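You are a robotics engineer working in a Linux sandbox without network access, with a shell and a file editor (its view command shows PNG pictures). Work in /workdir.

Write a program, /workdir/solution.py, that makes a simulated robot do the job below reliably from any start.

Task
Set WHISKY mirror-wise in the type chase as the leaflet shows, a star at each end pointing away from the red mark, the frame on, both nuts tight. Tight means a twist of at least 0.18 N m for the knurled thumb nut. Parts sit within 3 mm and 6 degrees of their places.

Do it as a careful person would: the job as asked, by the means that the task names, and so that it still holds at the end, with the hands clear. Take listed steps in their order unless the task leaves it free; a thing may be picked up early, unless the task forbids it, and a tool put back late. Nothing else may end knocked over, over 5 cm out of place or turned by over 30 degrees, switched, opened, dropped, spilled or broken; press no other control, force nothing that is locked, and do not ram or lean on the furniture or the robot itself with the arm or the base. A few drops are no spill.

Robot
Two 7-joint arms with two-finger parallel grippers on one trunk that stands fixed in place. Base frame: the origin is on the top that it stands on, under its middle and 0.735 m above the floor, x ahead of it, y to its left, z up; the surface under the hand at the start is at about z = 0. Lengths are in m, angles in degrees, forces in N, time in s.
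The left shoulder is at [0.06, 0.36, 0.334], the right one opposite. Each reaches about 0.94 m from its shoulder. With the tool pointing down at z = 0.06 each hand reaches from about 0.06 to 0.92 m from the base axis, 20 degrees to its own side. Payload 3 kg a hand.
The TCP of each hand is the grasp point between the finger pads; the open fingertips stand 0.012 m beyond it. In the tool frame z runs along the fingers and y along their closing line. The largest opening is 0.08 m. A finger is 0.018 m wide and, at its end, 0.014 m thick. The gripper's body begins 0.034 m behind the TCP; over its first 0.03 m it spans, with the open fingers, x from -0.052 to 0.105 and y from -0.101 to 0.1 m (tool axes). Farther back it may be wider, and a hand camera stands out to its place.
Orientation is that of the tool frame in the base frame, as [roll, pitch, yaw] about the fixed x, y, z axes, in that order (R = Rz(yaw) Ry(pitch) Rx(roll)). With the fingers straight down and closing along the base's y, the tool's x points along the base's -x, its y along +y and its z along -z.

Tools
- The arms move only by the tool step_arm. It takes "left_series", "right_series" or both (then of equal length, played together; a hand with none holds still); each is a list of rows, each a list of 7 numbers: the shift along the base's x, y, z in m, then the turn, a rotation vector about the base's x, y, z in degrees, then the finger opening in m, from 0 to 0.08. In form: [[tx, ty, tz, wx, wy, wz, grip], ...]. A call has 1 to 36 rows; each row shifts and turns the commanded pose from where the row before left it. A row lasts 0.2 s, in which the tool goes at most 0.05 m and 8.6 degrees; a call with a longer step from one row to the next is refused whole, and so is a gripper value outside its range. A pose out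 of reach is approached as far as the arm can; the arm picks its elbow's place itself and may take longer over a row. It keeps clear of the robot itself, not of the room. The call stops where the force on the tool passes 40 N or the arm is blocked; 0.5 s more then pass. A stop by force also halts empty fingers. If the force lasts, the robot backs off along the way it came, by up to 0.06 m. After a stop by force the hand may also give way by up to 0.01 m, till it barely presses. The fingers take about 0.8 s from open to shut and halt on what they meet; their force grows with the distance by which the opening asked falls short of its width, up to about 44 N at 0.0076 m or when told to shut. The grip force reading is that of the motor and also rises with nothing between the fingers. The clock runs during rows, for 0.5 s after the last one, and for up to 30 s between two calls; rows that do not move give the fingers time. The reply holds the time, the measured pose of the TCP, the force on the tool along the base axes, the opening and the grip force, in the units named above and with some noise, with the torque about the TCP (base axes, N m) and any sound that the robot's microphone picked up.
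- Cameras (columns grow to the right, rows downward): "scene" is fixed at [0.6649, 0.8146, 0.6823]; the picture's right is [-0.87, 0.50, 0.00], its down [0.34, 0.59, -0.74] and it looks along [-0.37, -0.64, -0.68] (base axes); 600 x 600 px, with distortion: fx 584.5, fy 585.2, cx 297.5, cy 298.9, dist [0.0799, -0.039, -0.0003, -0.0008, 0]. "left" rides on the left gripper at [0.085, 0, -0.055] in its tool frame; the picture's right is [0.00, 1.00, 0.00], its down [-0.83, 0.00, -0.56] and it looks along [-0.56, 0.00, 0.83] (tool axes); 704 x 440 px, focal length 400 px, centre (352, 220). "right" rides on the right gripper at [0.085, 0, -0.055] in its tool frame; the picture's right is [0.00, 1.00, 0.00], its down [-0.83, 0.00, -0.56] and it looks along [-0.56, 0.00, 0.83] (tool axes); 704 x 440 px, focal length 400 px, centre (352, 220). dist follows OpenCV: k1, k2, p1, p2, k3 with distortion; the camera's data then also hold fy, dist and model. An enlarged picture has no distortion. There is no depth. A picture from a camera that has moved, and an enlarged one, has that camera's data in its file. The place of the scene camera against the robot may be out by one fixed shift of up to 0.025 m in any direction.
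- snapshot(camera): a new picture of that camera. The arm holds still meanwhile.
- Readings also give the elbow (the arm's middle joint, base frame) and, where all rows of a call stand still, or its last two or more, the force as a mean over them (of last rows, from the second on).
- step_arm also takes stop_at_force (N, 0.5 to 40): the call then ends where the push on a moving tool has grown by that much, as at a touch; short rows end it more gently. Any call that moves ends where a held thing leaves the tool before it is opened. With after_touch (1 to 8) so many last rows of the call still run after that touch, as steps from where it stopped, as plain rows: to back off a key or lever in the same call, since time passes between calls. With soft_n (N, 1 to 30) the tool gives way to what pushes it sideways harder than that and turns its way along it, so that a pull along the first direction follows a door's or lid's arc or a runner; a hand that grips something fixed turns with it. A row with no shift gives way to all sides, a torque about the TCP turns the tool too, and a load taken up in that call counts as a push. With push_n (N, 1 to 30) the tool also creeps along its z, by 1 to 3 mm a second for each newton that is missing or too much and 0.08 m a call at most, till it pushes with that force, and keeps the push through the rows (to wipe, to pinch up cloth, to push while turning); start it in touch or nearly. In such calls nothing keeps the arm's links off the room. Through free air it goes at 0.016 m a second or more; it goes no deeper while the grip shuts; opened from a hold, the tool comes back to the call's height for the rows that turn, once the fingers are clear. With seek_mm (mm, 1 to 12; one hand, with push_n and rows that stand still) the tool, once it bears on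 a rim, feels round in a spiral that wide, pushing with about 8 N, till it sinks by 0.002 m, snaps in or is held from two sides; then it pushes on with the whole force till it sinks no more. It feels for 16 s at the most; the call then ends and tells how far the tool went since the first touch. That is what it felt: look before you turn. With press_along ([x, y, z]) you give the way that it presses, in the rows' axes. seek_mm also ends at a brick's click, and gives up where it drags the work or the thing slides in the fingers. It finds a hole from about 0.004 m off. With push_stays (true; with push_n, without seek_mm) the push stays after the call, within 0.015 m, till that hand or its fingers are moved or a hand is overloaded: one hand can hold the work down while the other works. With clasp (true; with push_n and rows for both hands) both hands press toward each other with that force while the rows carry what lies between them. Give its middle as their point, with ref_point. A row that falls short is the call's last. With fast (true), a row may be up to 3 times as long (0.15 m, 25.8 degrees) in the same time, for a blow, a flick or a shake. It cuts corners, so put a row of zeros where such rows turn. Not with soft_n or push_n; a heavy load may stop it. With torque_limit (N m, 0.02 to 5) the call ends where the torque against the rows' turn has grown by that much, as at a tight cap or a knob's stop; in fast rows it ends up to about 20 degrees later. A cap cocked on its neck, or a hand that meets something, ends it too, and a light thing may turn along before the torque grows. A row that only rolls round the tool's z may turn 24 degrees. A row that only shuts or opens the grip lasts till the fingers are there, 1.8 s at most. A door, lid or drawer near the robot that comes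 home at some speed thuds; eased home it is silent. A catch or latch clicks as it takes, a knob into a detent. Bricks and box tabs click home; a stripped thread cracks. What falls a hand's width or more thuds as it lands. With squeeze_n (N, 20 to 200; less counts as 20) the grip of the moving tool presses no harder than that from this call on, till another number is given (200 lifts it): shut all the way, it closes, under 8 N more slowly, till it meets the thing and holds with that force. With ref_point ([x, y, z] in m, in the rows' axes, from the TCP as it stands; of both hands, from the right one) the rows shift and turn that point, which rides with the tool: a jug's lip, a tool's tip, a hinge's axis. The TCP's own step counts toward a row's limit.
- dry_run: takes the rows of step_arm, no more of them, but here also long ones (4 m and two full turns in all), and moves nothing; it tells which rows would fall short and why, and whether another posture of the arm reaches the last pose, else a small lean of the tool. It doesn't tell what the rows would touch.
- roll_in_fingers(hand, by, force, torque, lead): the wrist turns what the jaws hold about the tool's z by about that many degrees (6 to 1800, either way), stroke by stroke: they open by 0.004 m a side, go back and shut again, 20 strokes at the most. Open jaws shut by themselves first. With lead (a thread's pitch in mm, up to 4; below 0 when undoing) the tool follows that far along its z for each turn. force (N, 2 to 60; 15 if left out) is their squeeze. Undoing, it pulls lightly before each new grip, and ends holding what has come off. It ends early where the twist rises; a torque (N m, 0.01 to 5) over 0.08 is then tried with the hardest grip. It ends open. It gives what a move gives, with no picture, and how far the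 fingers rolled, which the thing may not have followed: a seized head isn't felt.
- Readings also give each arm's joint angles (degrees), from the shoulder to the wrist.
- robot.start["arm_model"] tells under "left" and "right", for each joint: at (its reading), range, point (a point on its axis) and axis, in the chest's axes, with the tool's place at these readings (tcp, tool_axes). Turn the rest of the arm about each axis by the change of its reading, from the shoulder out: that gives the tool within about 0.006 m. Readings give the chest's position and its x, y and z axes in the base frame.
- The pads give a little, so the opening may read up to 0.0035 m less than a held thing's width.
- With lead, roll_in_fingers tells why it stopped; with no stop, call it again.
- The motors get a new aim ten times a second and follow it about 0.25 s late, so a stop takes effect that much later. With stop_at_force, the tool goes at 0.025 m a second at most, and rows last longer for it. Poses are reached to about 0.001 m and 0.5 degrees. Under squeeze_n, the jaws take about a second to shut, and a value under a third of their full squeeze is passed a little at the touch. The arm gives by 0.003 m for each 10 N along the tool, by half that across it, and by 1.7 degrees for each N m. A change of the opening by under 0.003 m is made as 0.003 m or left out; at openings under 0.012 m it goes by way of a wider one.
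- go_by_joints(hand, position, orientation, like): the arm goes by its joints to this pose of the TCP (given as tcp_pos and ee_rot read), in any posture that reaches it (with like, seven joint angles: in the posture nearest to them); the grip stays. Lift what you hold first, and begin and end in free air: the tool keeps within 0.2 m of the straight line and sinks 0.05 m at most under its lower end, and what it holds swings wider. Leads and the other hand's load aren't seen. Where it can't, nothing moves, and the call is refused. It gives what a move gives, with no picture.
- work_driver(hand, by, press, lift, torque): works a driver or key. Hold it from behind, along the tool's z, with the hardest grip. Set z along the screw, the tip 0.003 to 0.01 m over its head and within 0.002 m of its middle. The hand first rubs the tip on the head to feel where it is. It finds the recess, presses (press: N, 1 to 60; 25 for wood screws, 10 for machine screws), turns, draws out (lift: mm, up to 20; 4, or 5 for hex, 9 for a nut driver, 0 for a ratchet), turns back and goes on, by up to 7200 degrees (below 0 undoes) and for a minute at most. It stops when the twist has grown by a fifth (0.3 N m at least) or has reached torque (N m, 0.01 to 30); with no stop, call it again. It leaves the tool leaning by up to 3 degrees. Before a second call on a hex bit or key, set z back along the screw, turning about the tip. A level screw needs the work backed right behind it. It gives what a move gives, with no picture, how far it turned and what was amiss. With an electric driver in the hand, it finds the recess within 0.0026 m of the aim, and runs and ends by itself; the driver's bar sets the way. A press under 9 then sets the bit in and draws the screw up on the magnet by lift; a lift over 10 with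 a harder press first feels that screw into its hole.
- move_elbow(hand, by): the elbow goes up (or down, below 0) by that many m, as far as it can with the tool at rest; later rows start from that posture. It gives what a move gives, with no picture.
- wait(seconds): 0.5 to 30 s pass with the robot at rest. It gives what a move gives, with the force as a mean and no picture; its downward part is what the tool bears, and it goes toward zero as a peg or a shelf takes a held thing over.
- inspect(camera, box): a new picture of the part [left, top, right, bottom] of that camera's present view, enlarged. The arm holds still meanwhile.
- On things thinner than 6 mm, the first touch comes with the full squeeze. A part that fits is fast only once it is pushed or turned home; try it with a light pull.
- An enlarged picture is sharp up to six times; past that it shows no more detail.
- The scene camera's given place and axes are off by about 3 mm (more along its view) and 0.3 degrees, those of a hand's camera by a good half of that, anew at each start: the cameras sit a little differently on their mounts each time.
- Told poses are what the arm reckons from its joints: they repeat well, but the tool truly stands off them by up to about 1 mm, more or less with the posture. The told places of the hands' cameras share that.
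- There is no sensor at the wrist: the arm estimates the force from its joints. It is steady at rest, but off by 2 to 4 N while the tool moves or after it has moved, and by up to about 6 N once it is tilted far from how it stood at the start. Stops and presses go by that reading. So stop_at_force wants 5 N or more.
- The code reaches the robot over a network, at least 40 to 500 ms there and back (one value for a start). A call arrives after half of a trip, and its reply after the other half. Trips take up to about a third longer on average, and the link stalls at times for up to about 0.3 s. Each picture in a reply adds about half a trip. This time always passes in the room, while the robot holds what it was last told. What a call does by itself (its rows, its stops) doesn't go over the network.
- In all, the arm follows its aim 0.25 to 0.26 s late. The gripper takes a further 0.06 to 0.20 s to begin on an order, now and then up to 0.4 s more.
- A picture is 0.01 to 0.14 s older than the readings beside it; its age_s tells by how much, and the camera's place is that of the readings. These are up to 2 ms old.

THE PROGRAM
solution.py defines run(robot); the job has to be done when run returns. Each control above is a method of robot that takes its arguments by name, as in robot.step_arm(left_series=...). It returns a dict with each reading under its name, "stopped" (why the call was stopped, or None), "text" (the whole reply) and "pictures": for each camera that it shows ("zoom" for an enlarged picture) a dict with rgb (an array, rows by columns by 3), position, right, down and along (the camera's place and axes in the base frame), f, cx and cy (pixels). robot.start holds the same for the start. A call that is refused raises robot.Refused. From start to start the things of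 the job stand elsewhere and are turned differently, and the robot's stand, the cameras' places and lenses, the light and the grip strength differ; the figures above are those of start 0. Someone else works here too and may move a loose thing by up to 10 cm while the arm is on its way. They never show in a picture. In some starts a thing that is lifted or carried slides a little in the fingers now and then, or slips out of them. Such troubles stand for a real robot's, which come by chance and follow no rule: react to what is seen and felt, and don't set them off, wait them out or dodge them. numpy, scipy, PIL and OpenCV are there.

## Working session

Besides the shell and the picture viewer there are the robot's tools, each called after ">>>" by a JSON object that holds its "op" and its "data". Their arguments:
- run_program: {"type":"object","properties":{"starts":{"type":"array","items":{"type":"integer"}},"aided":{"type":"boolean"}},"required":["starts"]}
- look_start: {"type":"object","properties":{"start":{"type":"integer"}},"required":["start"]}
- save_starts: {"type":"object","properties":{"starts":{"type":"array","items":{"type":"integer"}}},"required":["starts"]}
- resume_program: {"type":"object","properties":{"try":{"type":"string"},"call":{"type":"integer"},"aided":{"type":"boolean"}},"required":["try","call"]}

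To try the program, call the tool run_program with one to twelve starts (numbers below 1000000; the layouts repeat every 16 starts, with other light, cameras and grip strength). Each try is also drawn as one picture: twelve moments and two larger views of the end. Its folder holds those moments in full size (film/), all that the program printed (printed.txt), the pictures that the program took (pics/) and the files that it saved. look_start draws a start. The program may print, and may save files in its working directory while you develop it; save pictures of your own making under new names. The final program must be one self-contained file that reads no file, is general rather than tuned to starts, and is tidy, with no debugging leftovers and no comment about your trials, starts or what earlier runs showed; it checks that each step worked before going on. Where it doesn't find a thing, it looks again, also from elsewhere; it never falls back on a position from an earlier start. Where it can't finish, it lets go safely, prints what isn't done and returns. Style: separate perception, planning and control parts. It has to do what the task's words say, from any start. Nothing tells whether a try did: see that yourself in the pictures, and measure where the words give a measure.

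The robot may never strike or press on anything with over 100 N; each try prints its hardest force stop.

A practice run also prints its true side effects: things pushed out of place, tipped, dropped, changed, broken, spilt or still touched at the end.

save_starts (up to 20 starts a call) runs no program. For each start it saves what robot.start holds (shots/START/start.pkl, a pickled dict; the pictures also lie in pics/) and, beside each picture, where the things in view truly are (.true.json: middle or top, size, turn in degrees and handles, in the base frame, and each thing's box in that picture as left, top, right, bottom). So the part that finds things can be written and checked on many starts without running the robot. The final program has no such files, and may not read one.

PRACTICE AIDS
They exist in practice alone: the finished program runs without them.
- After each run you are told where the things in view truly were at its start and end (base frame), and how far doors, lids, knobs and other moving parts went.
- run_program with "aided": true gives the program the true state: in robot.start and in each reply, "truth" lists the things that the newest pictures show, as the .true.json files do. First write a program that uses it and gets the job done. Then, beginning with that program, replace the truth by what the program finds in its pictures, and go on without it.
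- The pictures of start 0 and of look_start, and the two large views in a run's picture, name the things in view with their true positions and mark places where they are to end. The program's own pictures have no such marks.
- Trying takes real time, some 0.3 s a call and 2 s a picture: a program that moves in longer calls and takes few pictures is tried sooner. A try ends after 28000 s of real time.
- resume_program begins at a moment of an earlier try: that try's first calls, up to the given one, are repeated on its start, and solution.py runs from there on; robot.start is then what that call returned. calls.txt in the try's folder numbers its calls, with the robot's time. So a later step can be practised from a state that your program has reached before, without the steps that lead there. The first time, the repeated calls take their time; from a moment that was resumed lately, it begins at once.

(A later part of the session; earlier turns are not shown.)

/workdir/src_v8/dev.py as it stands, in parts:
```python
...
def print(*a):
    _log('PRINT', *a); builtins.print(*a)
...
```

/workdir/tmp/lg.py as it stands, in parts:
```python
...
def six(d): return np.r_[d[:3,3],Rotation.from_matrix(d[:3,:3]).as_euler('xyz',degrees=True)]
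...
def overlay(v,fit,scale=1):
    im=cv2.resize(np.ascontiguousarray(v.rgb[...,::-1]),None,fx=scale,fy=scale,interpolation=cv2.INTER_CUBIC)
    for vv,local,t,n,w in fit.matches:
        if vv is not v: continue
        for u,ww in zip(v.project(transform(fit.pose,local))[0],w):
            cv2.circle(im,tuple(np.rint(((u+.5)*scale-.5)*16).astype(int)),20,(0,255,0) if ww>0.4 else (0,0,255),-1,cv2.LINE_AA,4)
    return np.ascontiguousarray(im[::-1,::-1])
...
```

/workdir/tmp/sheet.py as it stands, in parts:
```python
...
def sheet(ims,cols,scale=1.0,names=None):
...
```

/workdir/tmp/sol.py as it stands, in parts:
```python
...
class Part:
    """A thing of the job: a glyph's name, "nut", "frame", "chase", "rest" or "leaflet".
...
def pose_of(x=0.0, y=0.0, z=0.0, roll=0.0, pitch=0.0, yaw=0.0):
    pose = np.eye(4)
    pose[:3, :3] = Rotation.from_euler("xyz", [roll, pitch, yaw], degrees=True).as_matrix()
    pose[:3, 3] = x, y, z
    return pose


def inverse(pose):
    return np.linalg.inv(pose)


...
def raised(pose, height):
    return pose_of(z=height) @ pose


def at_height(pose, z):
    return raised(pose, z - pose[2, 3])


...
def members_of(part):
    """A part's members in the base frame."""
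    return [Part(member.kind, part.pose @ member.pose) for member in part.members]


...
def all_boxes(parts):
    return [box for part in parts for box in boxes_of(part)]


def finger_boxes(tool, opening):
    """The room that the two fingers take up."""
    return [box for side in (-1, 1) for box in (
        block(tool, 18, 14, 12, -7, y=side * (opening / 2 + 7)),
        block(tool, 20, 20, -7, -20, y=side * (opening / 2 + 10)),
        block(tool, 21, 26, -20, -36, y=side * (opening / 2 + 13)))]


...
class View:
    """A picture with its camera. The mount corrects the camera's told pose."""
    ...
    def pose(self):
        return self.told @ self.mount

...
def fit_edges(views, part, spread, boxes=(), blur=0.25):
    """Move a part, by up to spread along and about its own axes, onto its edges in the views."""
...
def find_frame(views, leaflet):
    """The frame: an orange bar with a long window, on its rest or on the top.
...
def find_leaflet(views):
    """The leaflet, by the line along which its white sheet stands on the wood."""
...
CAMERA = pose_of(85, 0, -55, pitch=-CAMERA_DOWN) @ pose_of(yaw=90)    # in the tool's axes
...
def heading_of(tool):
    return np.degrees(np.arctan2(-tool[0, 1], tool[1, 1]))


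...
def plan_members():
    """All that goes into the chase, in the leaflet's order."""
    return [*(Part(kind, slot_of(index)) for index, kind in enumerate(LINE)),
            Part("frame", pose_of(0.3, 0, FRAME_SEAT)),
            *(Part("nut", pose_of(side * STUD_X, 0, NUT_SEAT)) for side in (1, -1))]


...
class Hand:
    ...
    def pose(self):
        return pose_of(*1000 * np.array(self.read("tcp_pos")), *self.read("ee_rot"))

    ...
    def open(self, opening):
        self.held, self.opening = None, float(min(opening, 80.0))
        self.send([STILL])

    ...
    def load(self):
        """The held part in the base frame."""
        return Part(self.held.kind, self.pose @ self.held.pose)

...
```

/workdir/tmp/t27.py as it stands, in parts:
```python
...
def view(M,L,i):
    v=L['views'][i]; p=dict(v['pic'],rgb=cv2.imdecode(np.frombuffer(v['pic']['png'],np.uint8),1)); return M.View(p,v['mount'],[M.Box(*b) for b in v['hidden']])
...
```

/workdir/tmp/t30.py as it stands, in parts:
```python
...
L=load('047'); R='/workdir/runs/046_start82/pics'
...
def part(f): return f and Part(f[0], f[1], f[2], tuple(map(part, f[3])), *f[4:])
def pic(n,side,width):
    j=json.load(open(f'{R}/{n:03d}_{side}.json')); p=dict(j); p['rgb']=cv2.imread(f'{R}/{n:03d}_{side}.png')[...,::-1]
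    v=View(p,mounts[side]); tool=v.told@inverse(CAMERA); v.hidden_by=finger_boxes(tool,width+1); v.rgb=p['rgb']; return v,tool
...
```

View /workdir/tmp/o.png

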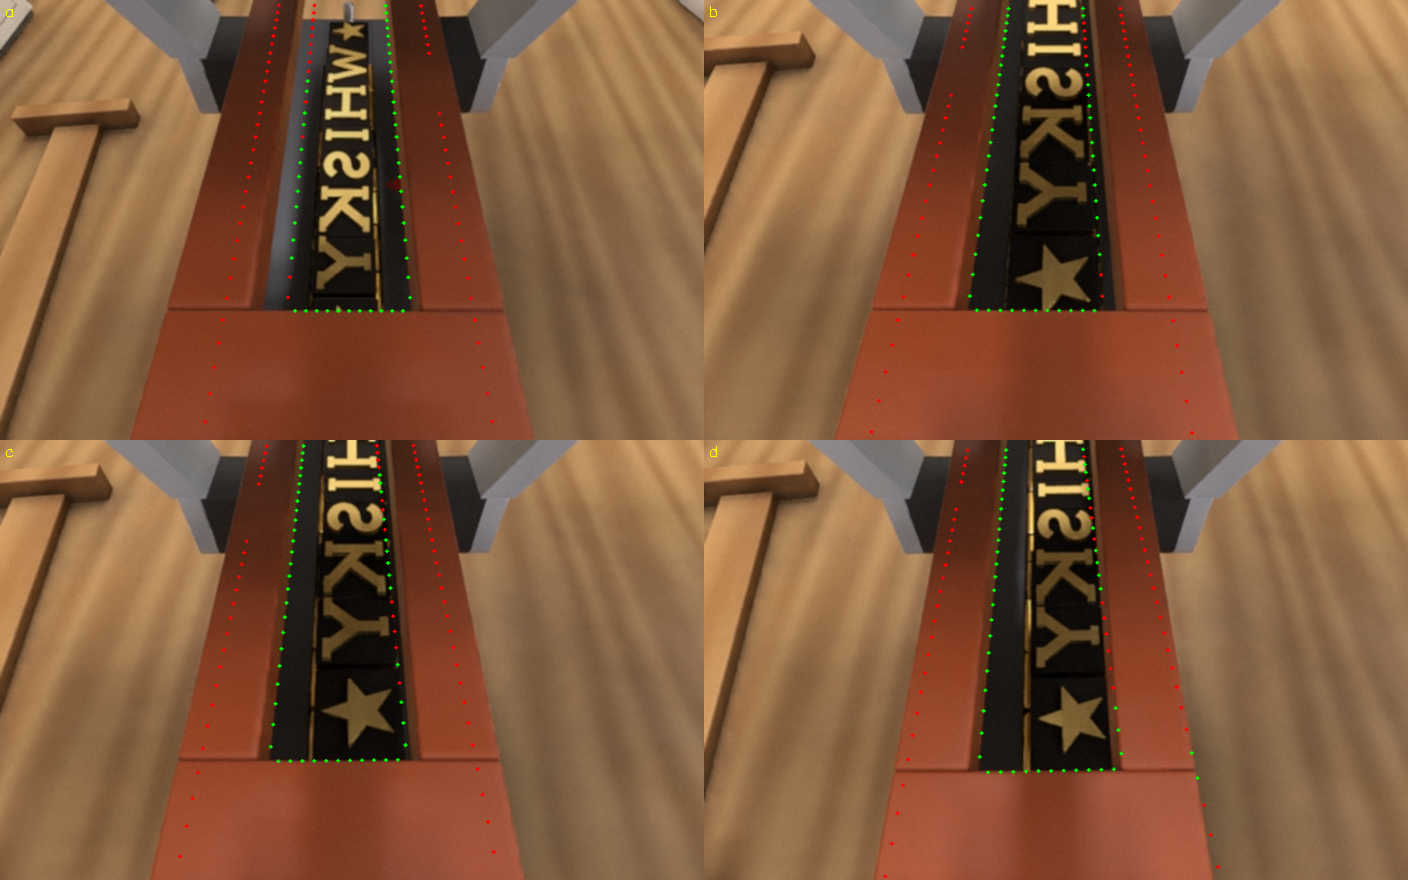

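```bash
cd /workdir; ls runs/046_start82/pics | grep png | head -24 | tr '\n' ' '; cat > tmp/t33.py <<'EOF'
import sys,json,time; sys.path.insert(0,'/workdir/tmp')
from t30 import *
held0=part(L['states'][322]['hands']['left']['held']).pose; sp=np.array((4,1.5,2,.5,3,1)); ims=[]
v,tool=pic(310,'left',60); fr=[part(p) for p in L['states'][316]['loose'] if p[0]=='frame'][0]
print('tool',tool[:3,3],heading_of(tool), 'frame047',six(fr.pose))
for z in (0,14):
    f=fit_edges([v],Part('frame',at_height(fr.pose,z)),(9,9,0,0,0,2)); print(z,six(f.pose),f.support); ims.append(overlay(v,f))
for n in (318,320,332,344):
    v,tool=pic(n,'left',43.8)
    fs=[fit_edges([v],Part('frame',tool@pose_of(z=-14)@pose_of(pitch=p)@held0),1.5*sp) for p in range(-15,16,5)]
    f=max(fs,key=lambda f:f.support[:2].sum()); print(n,six(inverse(f.pose)@tool),f.support[:2]); ims.append(overlay(v,f))
cv2.imwrite('/workdir/tmp/o.png',sheet(ims,2,1.0,list('abcdefgh')))
EOF
python3 tmp/t33.py; grep -h "find_frame" runs/04[2347]*/log.txt | cut -c1-190 | head -90
```

```text
000_left.png 000_right.png 000_scene.png 006_left.png 009_zoom.png 010_zoom.png 011_zoom.png 012_zoom.png 016_zoom.png 017_zoom.png 018_zoom.png 019_zoom.png 023_zoom.png 024_zoom.png 025_zoom.png 026_zoom.png 030_left.png 034_left.png 037_left.png 041_left.png 050_left.png 053_left.png 061_left.png 068_right.png tool [523.64 173.84  98.77] -127.53566162761688 frame047 [ 505.61  155.05   14.     -0.     -0.   -127.82]
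0 [ 505.99  151.89   -0.     -0.     -0.   -127.75] [0.46 0.36 0.17 0.19 0.17 0.36]
14 [ 505.67  154.99   14.     -0.     -0.   -127.78] [0.45 0.61 0.52 0.41 0.47 0.68]
318 [ -19.84   -0.02   -1.47  179.83    0.3  -179.75] [0.84 0.72]
320 [ -19.84   -0.07   -1.44 -179.73    0.39 -179.86] [0.88 0.7 ]
332 [ -20.07   -0.05   -1.62 -179.73   -2.51  179.9 ] [0.88 0.7 ]
344 [ -20.49   -0.05   -1.67 -179.66   -6.36  179.79] [0.88 0.73]
   fit0 frame find_frame<take_stock<survey move [-0.21 -1.73  0.   -0.    0.    0.57] support [0.39 0.6  0.4  0.57 0.3  0.59] truth -2.5 0.3 0.0 yaw 0.6 tilt 0
   fit1 frame find_frame<take_stock<survey move [-3.44 -5.19  0.   -0.    0.    0.57] support [0.23 0.35 0.21 0.54 0.16 0.33] truth 0.7 3.8 -14.0 yaw 0.6 tilt 0
   fit0 frame find_frame<take_stock<survey move [-1.45  0.18 -0.    0.    0.   -0.97] support [0.58 0.83 0.74 0.78 0.67 0.79] truth -1.9 -0.5 -0.0 yaw 0.0 tilt 0
   fit1 frame find_frame<take_stock<survey move [ 1.15 -4.88  0.   -0.   -0.   -0.97] support [0.25 0.64 0.51 0.57 0.36 0.59] truth -4.6 4.5 -14.0 yaw 0.0 tilt 0
   fit17 frame find_frame<take_stock<survey move [ 2.3  -0.78 -0.    0.   -0.   -0.98] support [0.66 0.63 0.63 0.57 0.65 0.62] truth -2.3 1.0 -0.0 yaw 0.0 tilt 0
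   fit18 frame find_frame<take_stock<survey move [ 2.61 -5.48  0.   -0.    0.   -0.88] support [0.23 0.46 0.35 0.47 0.26 0.43] truth -2.7 5.7 -14.0 yaw 0.1 tilt 0
   fit0 frame find_frame<take_stock<survey move [-0.34 -2.25  0.    0.   -0.    1.11] support [0.59 0.61 0.54 0.58 0.48 0.63] truth -2.0 0.6 0.0 yaw 0.1 tilt 0
   fit1 frame find_frame<take_stock<survey move [ 3.69 -7.21  0.   -0.   -0.    1.17] support [0.3  0.38 0.31 0.49 0.27 0.37] truth -5.9 5.6 -14.0 yaw 0.2 tilt 0
   fit0 frame find_frame<take_stock<survey move [ 0.03 -1.   -0.    0.    0.   -0.71] support [0.8  0.66 0.67 0.64 0.68 0.66] truth 0.2 -2.1 -0.0 yaw 0.3 tilt 0
   fit1 frame find_frame<take_stock<survey move [-0.08 -5.96  0.   -0.    0.   -0.8 ] support [0.32 0.46 0.37 0.37 0.33 0.46] truth 0.2 2.9 -14.0 yaw 0.2 tilt 0
   fit0 frame find_frame<take_stock<survey move [ 2.42 -1.7  -0.    0.   -0.   -0.81] support [0.5  0.77 0.57 0.7  0.46 0.76] truth 0.2 -0.1 -0.0 yaw 0.2 tilt 0
   fit1 frame find_frame<take_stock<survey move [ 0.21 -6.45  0.   -0.    0.   -0.89] support [0.29 0.67 0.5  0.62 0.35 0.62] truth 2.3 4.7 -14.0 yaw 0.1 tilt 0
   fit0 frame find_frame<take_stock<survey move [-0.93 -1.04 -0.    0.    0.   -0.88] support [0.51 0.62 0.55 0.61 0.48 0.56] truth 1.4 -1.3 -0.0 yaw 0.1 tilt 0
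   fit1 frame find_frame<take_stock<survey move [-1.31 -6.26  0.   -0.    0.   -0.83] support [0.37 0.55 0.49 0.54 0.39 0.5 ] truth 1.7 3.9 -14.0 yaw 0.2 tilt 0
   fit16 frame find_frame<take_stock<survey move [ 0.95  0.28  0.   -0.    0.   -0.61] support [0.74 0.61 0.62 0.6  0.6  0.61] truth -1.2 -1.2 0.0 yaw 0.4 tilt 0
   fit17 frame find_frame<take_stock<survey move [-0.55 -4.99  0.   -0.    0.   -0.79] support [0.33 0.51 0.44 0.56 0.36 0.48] truth 0.2 4.1 -14.0 yaw 0.2 tilt 0
   fit21 frame find_frame<take_stock<survey move [-3.21 -1.17 -0.    0.    0.   -0.73] support [0.72 0.57 0.54 0.51 0.52 0.55] truth -1.2 -0.4 -0.0 yaw 0.3 tilt 0
   fit22 frame find_frame<take_stock<survey move [-4.67 -6.02  0.   -0.    0.   -0.73] support [0.33 0.48 0.41 0.55 0.34 0.46] truth 0.2 4.4 -14.0 yaw 0.3 tilt 0
   fit39 frame find_frame<take_stock<survey move [-2.02  0.7   0.   -0.    0.   -0.54] support [0.74 0.6  0.59 0.62 0.6  0.64] truth -1.2 -1.3 0.0 yaw 0.5 tilt 0
   fit40 frame find_frame<take_stock<survey move [-3.52 -4.77  0.   -0.    0.   -0.74] support [0.33 0.52 0.44 0.56 0.36 0.48] truth 0.2 4.2 -14.0 yaw 0.3 tilt 0
   fit44 frame find_frame<take_stock<survey move [-1.32 -0.3  -0.   -0.   -0.   -0.66] support [0.71 0.63 0.62 0.65 0.59 0.63] truth -0.9 -1.1 -0.0 yaw 0.3 tilt 0
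   fit45 frame find_frame<take_stock<survey move [-2.34 -5.61  0.   -0.    0.   -0.76] support [0.32 0.54 0.45 0.61 0.36 0.49] truth 0.1 4.3 -14.0 yaw 0.2 tilt 0
   fit49 frame find_frame<take_stock<survey move [-2.19 -1.43 -0.    0.    0.   -0.74] support [0.72 0.75 0.72 0.7  0.68 0.73] truth -1.0 -1.3 -0.0 yaw 0.3 tilt 0
   fit50 frame find_frame<take_stock<survey move [-3.72 -6.48  0.   -0.    0.   -0.76] support [0.34 0.56 0.48 0.59 0.4  0.52] truth 0.4 3.7 -14.0 yaw 0.2 tilt 0
   fit53 frame find_frame<take_stock<survey move [ 0.55 -0.52 -0.   -0.    0.   -0.57] support [0.7  0.55 0.57 0.55 0.56 0.56] truth -1.2 -1.5 -0.0 yaw 0.4 tilt 0
   fit54 frame find_frame<take_stock<survey move [-1.2  -5.87  0.   -0.    0.   -0.72] support [0.37 0.5  0.43 0.55 0.36 0.47] truth 0.5 3.9 -14.0 yaw 0.3 tilt 0
   fit0 frame find_frame<take_stock<survey move [ 2.49 -0.15  0.   -0.   -0.   -0.01] support [0.51 0.57 0.52 0.54 0.45 0.53] truth -4.1 -0.4 0.0 yaw -0.0 tilt 0
   fit1 frame find_frame<take_stock<survey move [ 3.17 -2.25  0.   -0.    0.   -0.06] support [0.29 0.5  0.37 0.53 0.27 0.47] truth -4.8 1.7 -14.0 yaw -0.1 tilt 0
   fit17 frame find_frame<take_stock<survey move [ 1.06  0.02  0.   -0.   -0.    0.05] support [0.81 0.82 0.81 0.81 0.8  0.82] truth -0.6 1.9 0.0 yaw 0.1 tilt 0
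   fit18 frame find_frame<take_stock<survey move [ 1.8  -4.16  0.   -0.    0.    0.09] support [0.31 0.56 0.41 0.7  0.31 0.53] truth -1.3 6.1 -14.0 yaw 0.1 tilt 0
   fit79 frame find_frame<take_stock<survey move [-0.01 -1.05  0.   -0.    0.    0.06] support [0.74 0.82 0.74 0.8  0.68 0.81] truth -0.7 1.9 0.0 yaw 0.1 tilt 0
   fit80 frame find_frame<take_stock<survey move [ 4.01 -5.26  0.   -0.    0.    0.04] support [0.28 0.58 0.44 0.7  0.32 0.55] truth -4.7 6.2 -14.0 yaw 0.0 tilt 0
   fit92 frame find_frame<take_stock<survey move [-0.07 -0.1   0.   -0.   -0.    0.02] support [0.79 0.84 0.82 0.82 0.82 0.85] truth -0.7 1.8 0.0 yaw 0.0 tilt 0
   fit93 frame find_frame<take_stock<survey move [ 0.53 -4.35  0.   -0.    0.    0.03] support [0.3  0.56 0.41 0.7  0.32 0.53] truth -1.3 6.0 -14.0 yaw 0.0 tilt 0
   fit105 frame find_frame<take_stock<survey move [-0.79 -1.34  0.   -0.    0.    0.04] support [0.77 0.79 0.74 0.76 0.7  0.78] truth -0.6 1.8 0.0 yaw 0.0 tilt 0
   fit106 frame find_frame<take_stock<survey move [ 0.12 -5.57  0.   -0.   -0.    0.07] support [0.28 0.52 0.38 0.65 0.29 0.48] truth -1.5 6.0 -14.0 yaw 0.1 tilt 0
   fit118 frame find_frame<take_stock<survey move [-1.92 -1.47  0.   -0.   -0.    0.02] support [0.78 0.86 0.82 0.84 0.79 0.84] truth -0.6 1.9 0.0 yaw 0.0 tilt 0
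   fit119 frame find_frame<take_stock<survey move [-1.51 -5.65  0.   -0.    0.    0.04] support [0.3  0.6  0.44 0.74 0.32 0.56] truth -1.0 6.1 -14.0 yaw 0.0 tilt 0
   fit131 frame find_frame<take_stock<survey move [-1.86 -1.56  0.   -0.   -0.    0.05] support [0.77 0.85 0.79 0.83 0.74 0.84] truth -0.8 2.0 0.0 yaw 0.0 tilt 0
   fit132 frame find_frame<take_stock<survey move [ 2.11 -5.75  0.   -0.   -0.   -0.02] support [0.27 0.58 0.43 0.73 0.31 0.55] truth -4.8 6.2 -14.0 yaw -0.0 tilt 0
   fit144 frame find_frame<take_stock<survey move [ 1.53 -0.55  0.   -0.   -0.    0.03] support [0.8  0.87 0.83 0.84 0.81 0.86] truth -0.8 1.8 0.0 yaw 0.0 tilt 0
   fit145 frame find_frame<take_stock<survey move [ 5.26 -4.81  0.   -0.   -0.   -0.07] support [0.29 0.61 0.46 0.73 0.35 0.6 ] truth -4.6 6.0 -14.0 yaw -0.1 tilt 0
   fit0 frame find_frame<take_stock<survey move [-0.4  -1.54 -0.    0.   -0.   -1.28] support [0.86 0.86 0.86 0.83 0.86 0.84] truth -0.1 2.0 -0.0 yaw -0.3 tilt 0
   fit1 frame find_frame<take_stock<survey move [-0.38 -6.37  0.   -0.    0.   -1.23] support [0.38 0.58 0.49 0.56 0.41 0.56] truth -0.2 6.9 -14.0 yaw -0.2 tilt 0
   fit9 frame find_frame<take_stock<survey move [-0.16 -0.47 -0.    0.    0.   -1.19] support [0.82 0.76 0.76 0.71 0.75 0.75] truth 0.0 -0.5 -0.0 yaw -0.2 tilt 0
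   fit10 frame find_frame<take_stock<survey move [-0.14 -5.33  0.   -0.    0.   -1.18] support [0.37 0.5  0.43 0.46 0.37 0.49] truth -0.1 4.4 -14.0 yaw -0.2 tilt 0
   fit27 frame find_frame<take_stock<survey move [ 0.73 -1.36  0.    0.    0.   -1.23] support [0.84 0.75 0.75 0.69 0.76 0.73] truth -0.0 -0.2 0.0 yaw -0.2 tilt 0
   fit28 frame find_frame<take_stock<survey move [ 0.6  -6.21  0.   -0.    0.   -1.21] support [0.37 0.49 0.43 0.43 0.38 0.48] truth 0.0 4.6 -14.0 yaw -0.2 tilt 0
   fit42 frame find_frame<take_stock<survey move [ 0.54  0.17 -0.    0.    0.   -1.17] support [0.86 0.74 0.75 0.67 0.76 0.73] truth 0.0 -0.4 -0.0 yaw -0.2 tilt 0
   fit43 frame find_frame<take_stock<survey move [ 0.49 -4.67 -0.   -0.    0.   -1.16] support [0.36 0.49 0.43 0.41 0.37 0.48] truth -0.0 4.4 -14.0 yaw -0.2 tilt 0
   fit46 frame find_frame<take_stock<survey move [ 0.24  0.08 -0.    0.    0.   -1.31] support [0.84 0.67 0.7  0.59 0.72 0.66] truth 0.1 -0.2 -0.0 yaw -0.3 tilt 0
   fit47 frame find_frame<take_stock<survey move [ 0.28 -4.55  0.   -0.    0.   -1.38] support [0.35 0.46 0.4  0.39 0.34 0.43] truth -0.0 4.4 -14.0 yaw -0.4 tilt 0
   fit51 frame find_frame<take_stock<survey move [-1.54 -1.59 -0.    0.    0.   -1.22] support [0.83 0.65 0.67 0.6  0.69 0.62] truth 0.1 0.1 -0.0 yaw -0.2 tilt 0
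   fit52 frame find_frame<take_stock<survey move [-1.52 -6.29 -0.   -0.    0.   -1.28] support [0.39 0.46 0.4  0.42 0.35 0.44] truth -0.0 4.7 -14.0 yaw -0.3 tilt 0
   fit0 frame find_frame<take_stock<survey move [ 2.34 -1.85 -0.    0.   -0.   -0.82] support [0.5  0.73 0.55 0.66 0.44 0.72] truth 0.1 -0.0 -0.0 yaw 0.2 tilt 0
   fit1 frame find_frame<take_stock<survey move [-0.15 -6.62  0.   -0.    0.   -0.89] support [0.31 0.6  0.45 0.58 0.33 0.56] truth 2.5 4.8 -14.0 yaw 0.1 tilt 0
   fit0 frame find_frame<take_stock<survey move [-1.59 -0.98  0.   -0.   -0.    0.05] support [0.56 0.55 0.51 0.54 0.46 0.51] truth -4.5 -0.4 0.0 yaw 0.0 tilt 0
   fit1 frame find_frame<take_stock<survey move [-0.84 -3.01  0.   -0.    0.   -0.02] support [0.31 0.41 0.31 0.48 0.22 0.37] truth -5.2 1.6 -14.0 yaw -0.0 tilt 0
   fit67 frame find_frame<take_stock<survey move [ 0.58 -1.16  0.   -0.   -0.    0.02] support [0.79 0.83 0.79 0.81 0.76 0.81] truth -1.0 2.1 0.0 yaw 0.0 tilt 0
   fit68 frame find_frame<take_stock<survey move [ 4.44 -5.36  0.   -0.   -0.    0.03] support [0.28 0.57 0.43 0.7  0.31 0.53] truth -4.8 6.3 -14.0 yaw 0.0 tilt 0
   fit72 frame find_frame<take_stock<survey move [-0.96  0.26  0.   -0.   -0.    0.02] support [0.77 0.83 0.79 0.83 0.76 0.83] truth -1.3 2.3 0.0 yaw 0.0 tilt 0
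   fit73 frame find_frame<take_stock<survey move [-0.48 -3.81  0.   -0.    0.    0.06] support [0.31 0.57 0.4  0.73 0.3  0.55] truth -1.8 6.3 -14.0 yaw 0.1 tilt 0
   fit0 frame find_frame<take_stock<survey move [ 0.29 -2.19 -0.    0.   -0.   -0.49] support [0.87 0.84 0.83 0.82 0.83 0.83] truth -0.9 0.9 -0.0 yaw 0.5 tilt 0
   fit1 frame find_frame<take_stock<survey move [ 1.78 -8.05  0.   -0.   -0.   -0.56] support [0.34 0.61 0.5  0.63 0.36 0.56] truth -2.5 6.7 -14.0 yaw 0.4 tilt 0
   fit37 frame find_frame<take_stock<survey move [ 1.38 -0.64  0.   -0.    0.   -0.54] support [0.79 0.78 0.74 0.76 0.7  0.79] truth -0.3 1.1 0.0 yaw 0.5 tilt 0
   fit38 frame find_frame<take_stock<survey move [ 2.74 -6.28  0.   -0.   -0.   -0.6 ] support [0.31 0.54 0.43 0.67 0.32 0.49] truth -1.7 6.7 -14.0 yaw 0.4 tilt 0
   fit42 frame find_frame<take_stock<survey move [-1.55 -1.61  0.   -0.    0.   -0.47] support [0.81 0.8  0.78 0.78 0.77 0.81] truth -0.1 1.2 0.0 yaw 0.5 tilt 0
   fit43 frame find_frame<take_stock<survey move [ 0.61 -7.31  0.   -0.   -0.   -0.53] support [0.31 0.49 0.38 0.57 0.29 0.45] truth -2.4 6.9 -14.0 yaw 0.5 tilt 0
   fit73 frame find_frame<take_stock<survey move [ 1.96 -0.68  0.   -0.    0.   -0.51] support [0.8  0.81 0.77 0.79 0.74 0.81] truth -0.2 1.2 0.0 yaw 0.5 tilt 0
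   fit74 frame find_frame<take_stock<survey move [ 3.49 -6.34  0.   -0.   -0.   -0.61] support [0.29 0.52 0.41 0.66 0.31 0.48] truth -1.9 6.8 -14.0 yaw 0.4 tilt 0
   fit0 frame find_frame<take_stock<survey move [ 1.73  0.46 -0.    0.    0.   -0.17] support [0.41 0.62 0.46 0.6  0.39 0.61] truth 0.3 -0.2 -0.0 yaw -0.2 tilt 0
   fit1 frame find_frame<take_stock<survey move [-0.59 -3.96  0.   -0.    0.   -0.2 ] support [0.32 0.52 0.39 0.51 0.3  0.5 ] truth 2.6 4.3 -14.0 yaw -0.2 tilt 0
   fit44 frame find_frame<take_stock<survey move [ 1.83 -1.27 -0.    0.   -0.   -0.07] support [0.86 0.81 0.83 0.79 0.83 0.81] truth 0.0 0.2 -0.0 yaw -0.1 tilt 0
   fit45 frame find_frame<take_stock<survey move [ 5.64 -5.75  0.   -0.   -0.   -0.06] support [0.32 0.6  0.45 0.66 0.34 0.57] truth -3.8 4.7 -14.0 yaw -0.1 tilt 0
   fit0 frame find_frame<take_stock<survey move [ 2.76 -0.83 -0.    0.   -0.    0.54] support [0.66 0.74 0.63 0.7  0.55 0.71] truth 1.0 0.4 -0.0 yaw 0.5 tilt 0
   fit1 frame find_frame<take_stock<survey move [ 0.55 -5.77  0.   -0.    0.    0.52] support [0.26 0.62 0.46 0.58 0.32 0.58] truth 3.2 5.4 -14.0 yaw 0.5 tilt 0
   fit0 frame find_frame<take_stock<survey move [ 2.4  -0.57  0.   -0.   -0.   -0.3 ] support [0.5  0.62 0.53 0.6  0.49 0.64] truth 0.8 2.8 0.0 yaw -0.3 tilt 0
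   fit1 frame find_frame<take_stock<survey move [-0.72 -3.43  0.   -0.    0.   -0.45] support [0.26 0.4  0.33 0.52 0.26 0.36] truth 3.9 5.7 -14.0 yaw -0.4 tilt 0
   fit51 frame find_frame<take_stock<survey move [ 1.7  -1.51 -0.    0.   -0.   -0.31] support [0.78 0.76 0.77 0.74 0.79 0.78] truth 0.3 0.3 -0.0 yaw -0.3 tilt 0
   fit52 frame find_frame<take_stock<survey move [-2.16 -6.78  0.   -0.    0.   -0.04] support [0.29 0.45 0.38 0.41 0.3  0.41] truth 4.1 5.6 -14.0 yaw -0.0 tilt 0
   fit86 frame find_frame<take_stock<survey move [ 0.78 -0.94  0.    0.   -0.    0.49] support [0.77 0.78 0.77 0.77 0.76 0.79] truth -0.1 0.3 0.0 yaw 0.5 tilt 0
   fit87 frame find_frame<take_stock<survey move [ 4.7  -6.25  0.   -0.   -0.    0.58] support [0.3  0.52 0.45 0.52 0.37 0.48] truth -4.1 5.6 -14.0 yaw 0.6 tilt 0
   fit100 frame find_frame<take_stock<survey move [ 0.88 -5.51 -0.    0.   -0.   -1.1 ] support [0.26 0.32 0.22 0.44 0.21 0.32] truth -1.5 1.1 14.0 yaw -0.1 tilt 16
   fit101 frame find_frame<take_stock<survey move [-0.32 -5.28 -0.    0.   -0.   -1.2 ] support [0.31 0.39 0.28 0.37 0.24 0.43] truth -0.3 0.9 -0.0 yaw -0.2 tilt 16
   fit114 frame find_frame<take_stock<survey move [ 0.71 -4.29 -0.    0.   -0.    1.77] support [0.25 0.34 0.23 0.45 0.21 0.34] truth -1.7 1.1 14.0 yaw -0.2 tilt 18
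   fit115 frame find_frame<take_stock<survey move [-0.64 -4.04  0.    0.   -0.    1.62] support [0.29 0.39 0.26 0.42 0.2  0.38] truth -0.3 0.8 0.0 yaw -0.4 tilt 18
   fit0 frame find_frame<take_stock<survey move [ 2.1  -0.09 -0.    0.    0.   -1.66] support [0.57 0.63 0.57 0.59 0.52 0.6 ] truth -1.3 3.0 -0.0 yaw -0.7 tilt 0
   fit1 frame find_frame<take_stock<survey move [ 1.95 -4.28  0.   -0.    0.   -1.44] support [0.35 0.42 0.37 0.41 0.31 0.42] truth -1.3 7.2 -14.0 yaw -0.4 tilt 0
   fit0 frame find_frame<take_stock<survey move [ 2.84 -0.98 -0.    0.    0.    1.64] support [0.48 0.75 0.62 0.7  0.52 0.71] truth -2.4 -4.3 -0.0 yaw -0.4 tilt 0
   fit1 frame find_frame<take_stock<survey move [ 5.91 -5.64  0.   -0.   -0.    1.66] support [0.25 0.67 0.5  0.63 0.36 0.62] truth -5.4 0.4 -14.0 yaw -0.3 tilt 0
```

View /workdir/tmp/o.png

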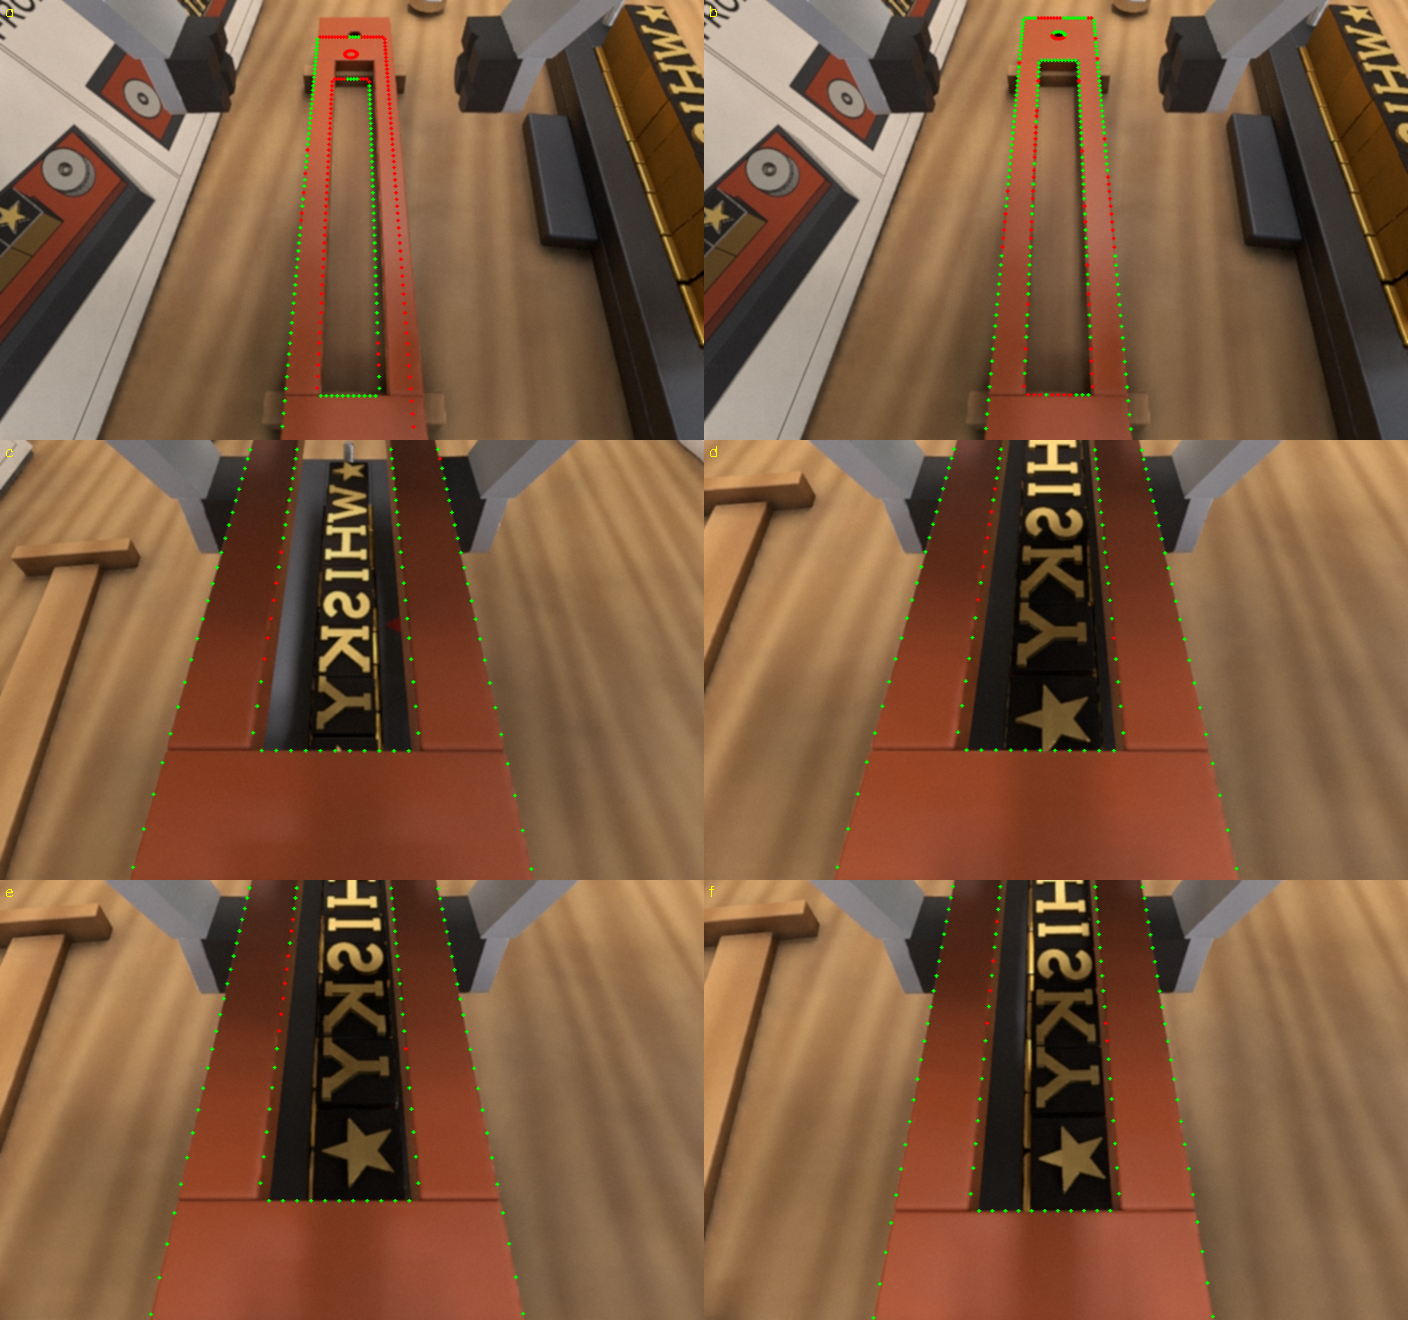

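```bash
cd /workdir
cat > tmp/t34.py <<'EOF'
import sys,json,time; sys.path.insert(0,'/workdir/tmp')
from t30 import *
import sol
def raw(name):
    p=json.load(open(f'{R}/{name}.json')); p['rgb']=cv2.imread(f'{R}/{name}.png')[...,::-1]; return p
def mk(p):
    v=View(p,np.eye(4)); v.hidden_by=finger_boxes(v.told@inverse(CAMERA),81); return v
V=[mk(raw('006_left'))]
for a in (9,16,23):
    t=[raw(f'{a+i:03d}_zoom') for i in range(4)]; V.append(mk(dict(t[0],rgb=np.vstack([np.hstack([t[0]['rgb'],t[1]['rgb']]),np.hstack([t[2]['rgb'],t[3]['rgb']])]))))
old=sol.fit_edges
def fe(views,part,*a,**k):
    r=old(views,part,*a,**k); print('   ',part.kind,six(part.pose),six(r.pose),r.support); return r
sol.fit_edges=fe
print(six(sol.find_frame(V,sol.find_leaflet(V)).pose)); sol.fit_edges=old
import glob
for f in sorted(glob.glob('/workdir/runs/04[0-7]*/log.pkl')):
    L2=pickle.load(open(f,'rb'))
    for k,F in enumerate(L2['fits']):
        if F['kind']!='frame': continue
        v=view(L2,F['views'][0]); name=f.split('/')[-2]
        if F['who'].startswith('measure_upright'):
            r=[fit_edges([v],Part('frame',at_height(F['pose'],z)),(9,9,0,0,0,2)).support[:2] for z in (14,0)]
            print('UP',name,k,F['pose'][2,3].round(),*r)
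        if F['who'].startswith('measure_member<let_go'):
            call=L2['views'][F['views'][0]]['call']; ch=part(L2['states'][call-1]['chase'])
            hid=all_boxes([ch,*members_of(ch)]); p=ch.pose@plan_members()[8].pose
            r=[fit_edges([v],Part('frame',raised(p,dz)),(3,2,1.5,0,0,1),hid) for dz in (0,6,12,26)]
            print('GO',name,k,six(inverse(p)@r[0].pose),*[x.support[:2] for x in r])
v,tool=pic(358,'left',58); ch=part(L['states'][334]['chase']); p=ch.pose@plan_members()[8].pose
print('NEG',fit_edges([v],Part('frame',p),(3,2,1.5,0,0,1),all_boxes([ch,*members_of(ch)])).support)
EOF
python3 tmp/t34.py 2>&1 | sort -s -k1,1 | cut -c1-170
```

```text
    frame [505.17 157.27  14.     0.     0.    51.  ] [505.63 158.67  14.     0.    -0.    52.01] [0.31 0.5  0.41 0.49 0.35 0.49]
    frame [510.17 155.38   0.     0.     0.    51.  ] [510.8  156.39   0.    -0.    -0.    52.24] [0.28 0.52 0.43 0.54 0.36 0.52]
    leaflet [ 560.46   97.16    0.      0.      0.   -132.  ] [ 566.41  105.07   -0.      0.      0.   -131.61] [0.39 0.6  0.58 0.52 0.51 0.49]
GO 040_start14 22 [ 0.21 -0.4   0.19  0.    0.   -0.23] [0.9  0.81] [0.82 0.44] [0.74 0.54] [0.69 0.5 ]
GO 041_start15 25 [ 0.16  0.78  0.65 -0.   -0.    0.06] [0.81 0.77] [0.76 0.46] [0.78 0.38] [0.69 0.48]
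GO 042_start32 79 [-0.28 -0.36  0.1   0.    0.    0.05] [0.81 0.82] [0.12 0.65] [0.65 0.51] [0.68 0.48]
GO 042_start33 83 [-0.42  0.37  1.12  0.   -0.   -0.1 ] [0.86 0.77] [0.83 0.7 ] [0.78 0.5 ] [0.71 0.47]
GO 042_start34 84 [ 0.13 -0.5  -0.24  0.    0.   -0.42] [0.74 0.82] [0.23 0.57] [0.78 0.51] [0.71 0.48]
GO 042_start35 83 [ 0.23 -0.15  0.08 -0.    0.   -0.19] [0.83 0.8 ] [0.64 0.67] [0.76 0.45] [0.71 0.46]
GO 042_start36 88 [ 0.1  -0.09  0.51  0.   -0.   -0.1 ] [0.88 0.78] [0.85 0.61] [0.77 0.53] [0.43 0.49]
GO 042_start37 105 [-0.42 -0.59 -0.22  0.    0.   -0.2 ] [0.74 0.69] [0.21 0.67] [0.1  0.51] [0.72 0.45]
GO 042_start39 106 [-0.87 -0.24  0.19  0.    0.    0.06] [0.87 0.83] [0.84 0.53] [0.83 0.55] [0.74 0.51]
GO 043_start36 98 [ 1.22 -0.12  0.29  0.    0.    0.34] [0.63 0.75] [0.55 0.39] [0.68 0.52] [0.64 0.46]
GO 043_start38 98 [-0.7   0.66 -0.37  0.    0.   -0.06] [0.87 0.78] [0.85 0.45] [0.81 0.56] [0.64 0.47]
GO 043_start40 102 [ 0.03  0.3   0.03 -0.    0.   -0.06] [0.69 0.76] [0.19 0.66] [0.03 0.58] [0.72 0.5 ]
GO 043_start41 94 [ 0.07 -0.43 -0.16  0.   -0.    0.04] [0.84 0.76] [0.09 0.47] [0.8  0.52] [0.72 0.47]
GO 043_start42 85 [-0.8  -0.95  0.14  0.    0.   -0.03] [0.86 0.76] [0.82 0.44] [0.84 0.53] [0.7  0.47]
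GO 043_start44 85 [-0.62 -0.05  0.11  0.   -0.    0.06] [0.82 0.79] [0.8  0.52] [0.75 0.54] [0.75 0.47]
GO 043_start45 89 [ 0.16 -0.22  0.35 -0.   -0.   -0.29] [0.76 0.78] [0.56 0.44] [0.68 0.34] [0.5  0.44]
GO 043_start46 103 [ 0.03  0.26  0.37  0.   -0.    0.13] [0.84 0.73] [0.81 0.45] [0.79 0.55] [0.72 0.5 ]
GO 043_start47 89 [-0.12 -0.26 -0.24  0.    0.   -0.07] [0.83 0.76] [0.24 0.41] [0.07 0.56] [0.74 0.5 ]
GO 043_start54 85 [-0.14 -0.51  0.54  0.   -0.    0.15] [0.88 0.76] [0.87 0.49] [0.82 0.58] [0.69 0.49]
GO 043_start59 95 [-1.    0.17  0.55  0.   -0.   -0.17] [0.7  0.76] [0.14 0.7 ] [0.68 0.59] [0.63 0.43]
GO 044_start43 88 [ 0.21 -0.49  0.12  0.    0.    0.04] [0.9  0.76] [0.83 0.35] [0.79 0.55] [0.69 0.48]
GO 044_start48 88 [-0.15 -0.34  0.19  0.   -0.    0.02] [0.84 0.79] [0.2  0.51] [0.82 0.58] [0.73 0.49]
GO 044_start49 85 [-0.02 -0.2   0.54 -0.   -0.    0.25] [0.82 0.79] [0.76 0.47] [0.75 0.54] [0.6  0.45]
GO 044_start50 90 [ 0.1   0.37  0.88 -0.   -0.    0.2 ] [0.72 0.79] [0.24 0.78] [0.73 0.52] [0.72 0.45]
GO 044_start51 87 [-0.09  0.48  0.02  0.    0.   -0.13] [0.83 0.7 ] [0.81 0.53] [0.79 0.48] [0.66 0.48]
GO 044_start52 92 [ 0.06 -0.43  0.76  0.    0.   -0.29] [0.84 0.79] [0.81 0.74] [0.81 0.57] [0.58 0.45]
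GO 044_start53 93 [ 1.01 -0.26  0.26  0.    0.   -0.11] [0.78 0.75] [0.84 0.51] [0.82 0.56] [0.73 0.49]
GO 044_start55 115 [-0.23 -0.69 -0.36  0.    0.   -0.28] [0.83 0.75] [0.61 0.36] [0.67 0.43] [0.33 0.42]
GO 044_start56 89 [-0.51 -0.07  0.56  0.   -0.   -0.12] [0.74 0.76] [0.2  0.66] [0.29 0.48] [0.66 0.47]
GO 044_start57 88 [ 0.63  0.76  0.39 -0.   -0.    0.03] [0.82 0.75] [0.82 0.45] [0.82 0.57] [0.76 0.5 ]
GO 044_start58 85 [-0.17  0.97  1.   -0.   -0.   -0.15] [0.75 0.81] [0.7  0.45] [0.65 0.48] [0.72 0.5 ]
GO 044_start60 89 [-0.47 -0.39  0.76  0.   -0.    0.03] [0.84 0.77] [0.8  0.46] [0.79 0.51] [0.65 0.46]
GO 047_start82 94 [-0.12  0.12  0.79  0.   -0.   -0.1 ] [0.72 0.83] [0.27 0.74] [0.2  0.54] [0.7  0.44]
NEG [0.47 0.26 0.08 0.22 0.12 0.21]
UP 040_start14 13 0.0 [0.13 0.35] [0.74 0.65]
UP 040_start14 16 0.0 [0.47 0.26] [0.59 0.63]
UP 041_start15 19 0.0 [0.48 0.25] [0.81 0.66]
UP 042_start32 73 14.0 [0.82 0.54] [0.48 0.28]
UP 042_start33 77 14.0 [0.79 0.68] [0.42 0.24]
UP 042_start34 78 14.0 [0.59 0.6 ] [0.5  0.34]
UP 042_start35 77 14.0 [0.48 0.59] [0.47 0.29]
UP 042_start36 82 14.0 [0.47 0.61] [0.5  0.29]
UP 042_start37 99 14.0 [0.49 0.61] [0.46 0.23]
UP 042_start39 100 14.0 [0.48 0.68] [0.52 0.28]
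UP 043_start36 86 14.0 [0.61 0.61] [0.48 0.28]
UP 043_start38 92 14.0 [0.69 0.59] [0.46 0.29]
UP 043_start40 96 14.0 [0.42 0.6 ] [0.48 0.31]
UP 043_start41 88 14.0 [0.5  0.62] [0.44 0.33]
UP 043_start42 79 14.0 [0.55 0.59] [0.44 0.31]
UP 043_start43 83 14.0 [0.82 0.61] [0.47 0.25]
UP 043_start43 97 14.0 [0.77 0.6 ] [0.47 0.3 ]
UP 043_start44 79 14.0 [0.83 0.66] [0.45 0.25]
UP 043_start45 83 14.0 [0.39 0.62] [0.47 0.25]
UP 043_start46 97 14.0 [0.56 0.64] [0.46 0.38]
UP 043_start47 83 14.0 [0.61 0.54] [0.43 0.35]
UP 043_start54 79 14.0 [0.53 0.65] [0.54 0.3 ]
UP 043_start59 89 14.0 [0.77 0.68] [0.28 0.33]
UP 044_start43 82 14.0 [0.48 0.63] [0.46 0.26]
UP 044_start48 82 14.0 [0.74 0.64] [0.49 0.27]
UP 044_start49 79 14.0 [0.41 0.62] [0.49 0.28]
UP 044_start50 84 14.0 [0.41 0.56] [0.45 0.26]
UP 044_start51 81 14.0 [0.69 0.61] [0.46 0.27]
UP 044_start52 86 14.0 [0.4  0.63] [0.51 0.24]
UP 044_start53 87 14.0 [0.45 0.7 ] [0.53 0.24]
UP 044_start55 95 14.0 [0.42 0.54] [0.45 0.26]
UP 044_start55 109 14.0 [0.43 0.55] [0.5  0.27]
UP 044_start56 83 14.0 [0.73 0.63] [0.45 0.36]
UP 044_start57 82 14.0 [0.77 0.65] [0.48 0.34]
UP 044_start58 79 14.0 [0.79 0.61] [0.47 0.28]
UP 044_start60 83 14.0 [0.4  0.68] [0.48 0.25]
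UP 047_start82 88 14.0 [0.45 0.6 ] [0.45 0.29]
[505.63 158.67  14.     0.    -0.    52.01]
```

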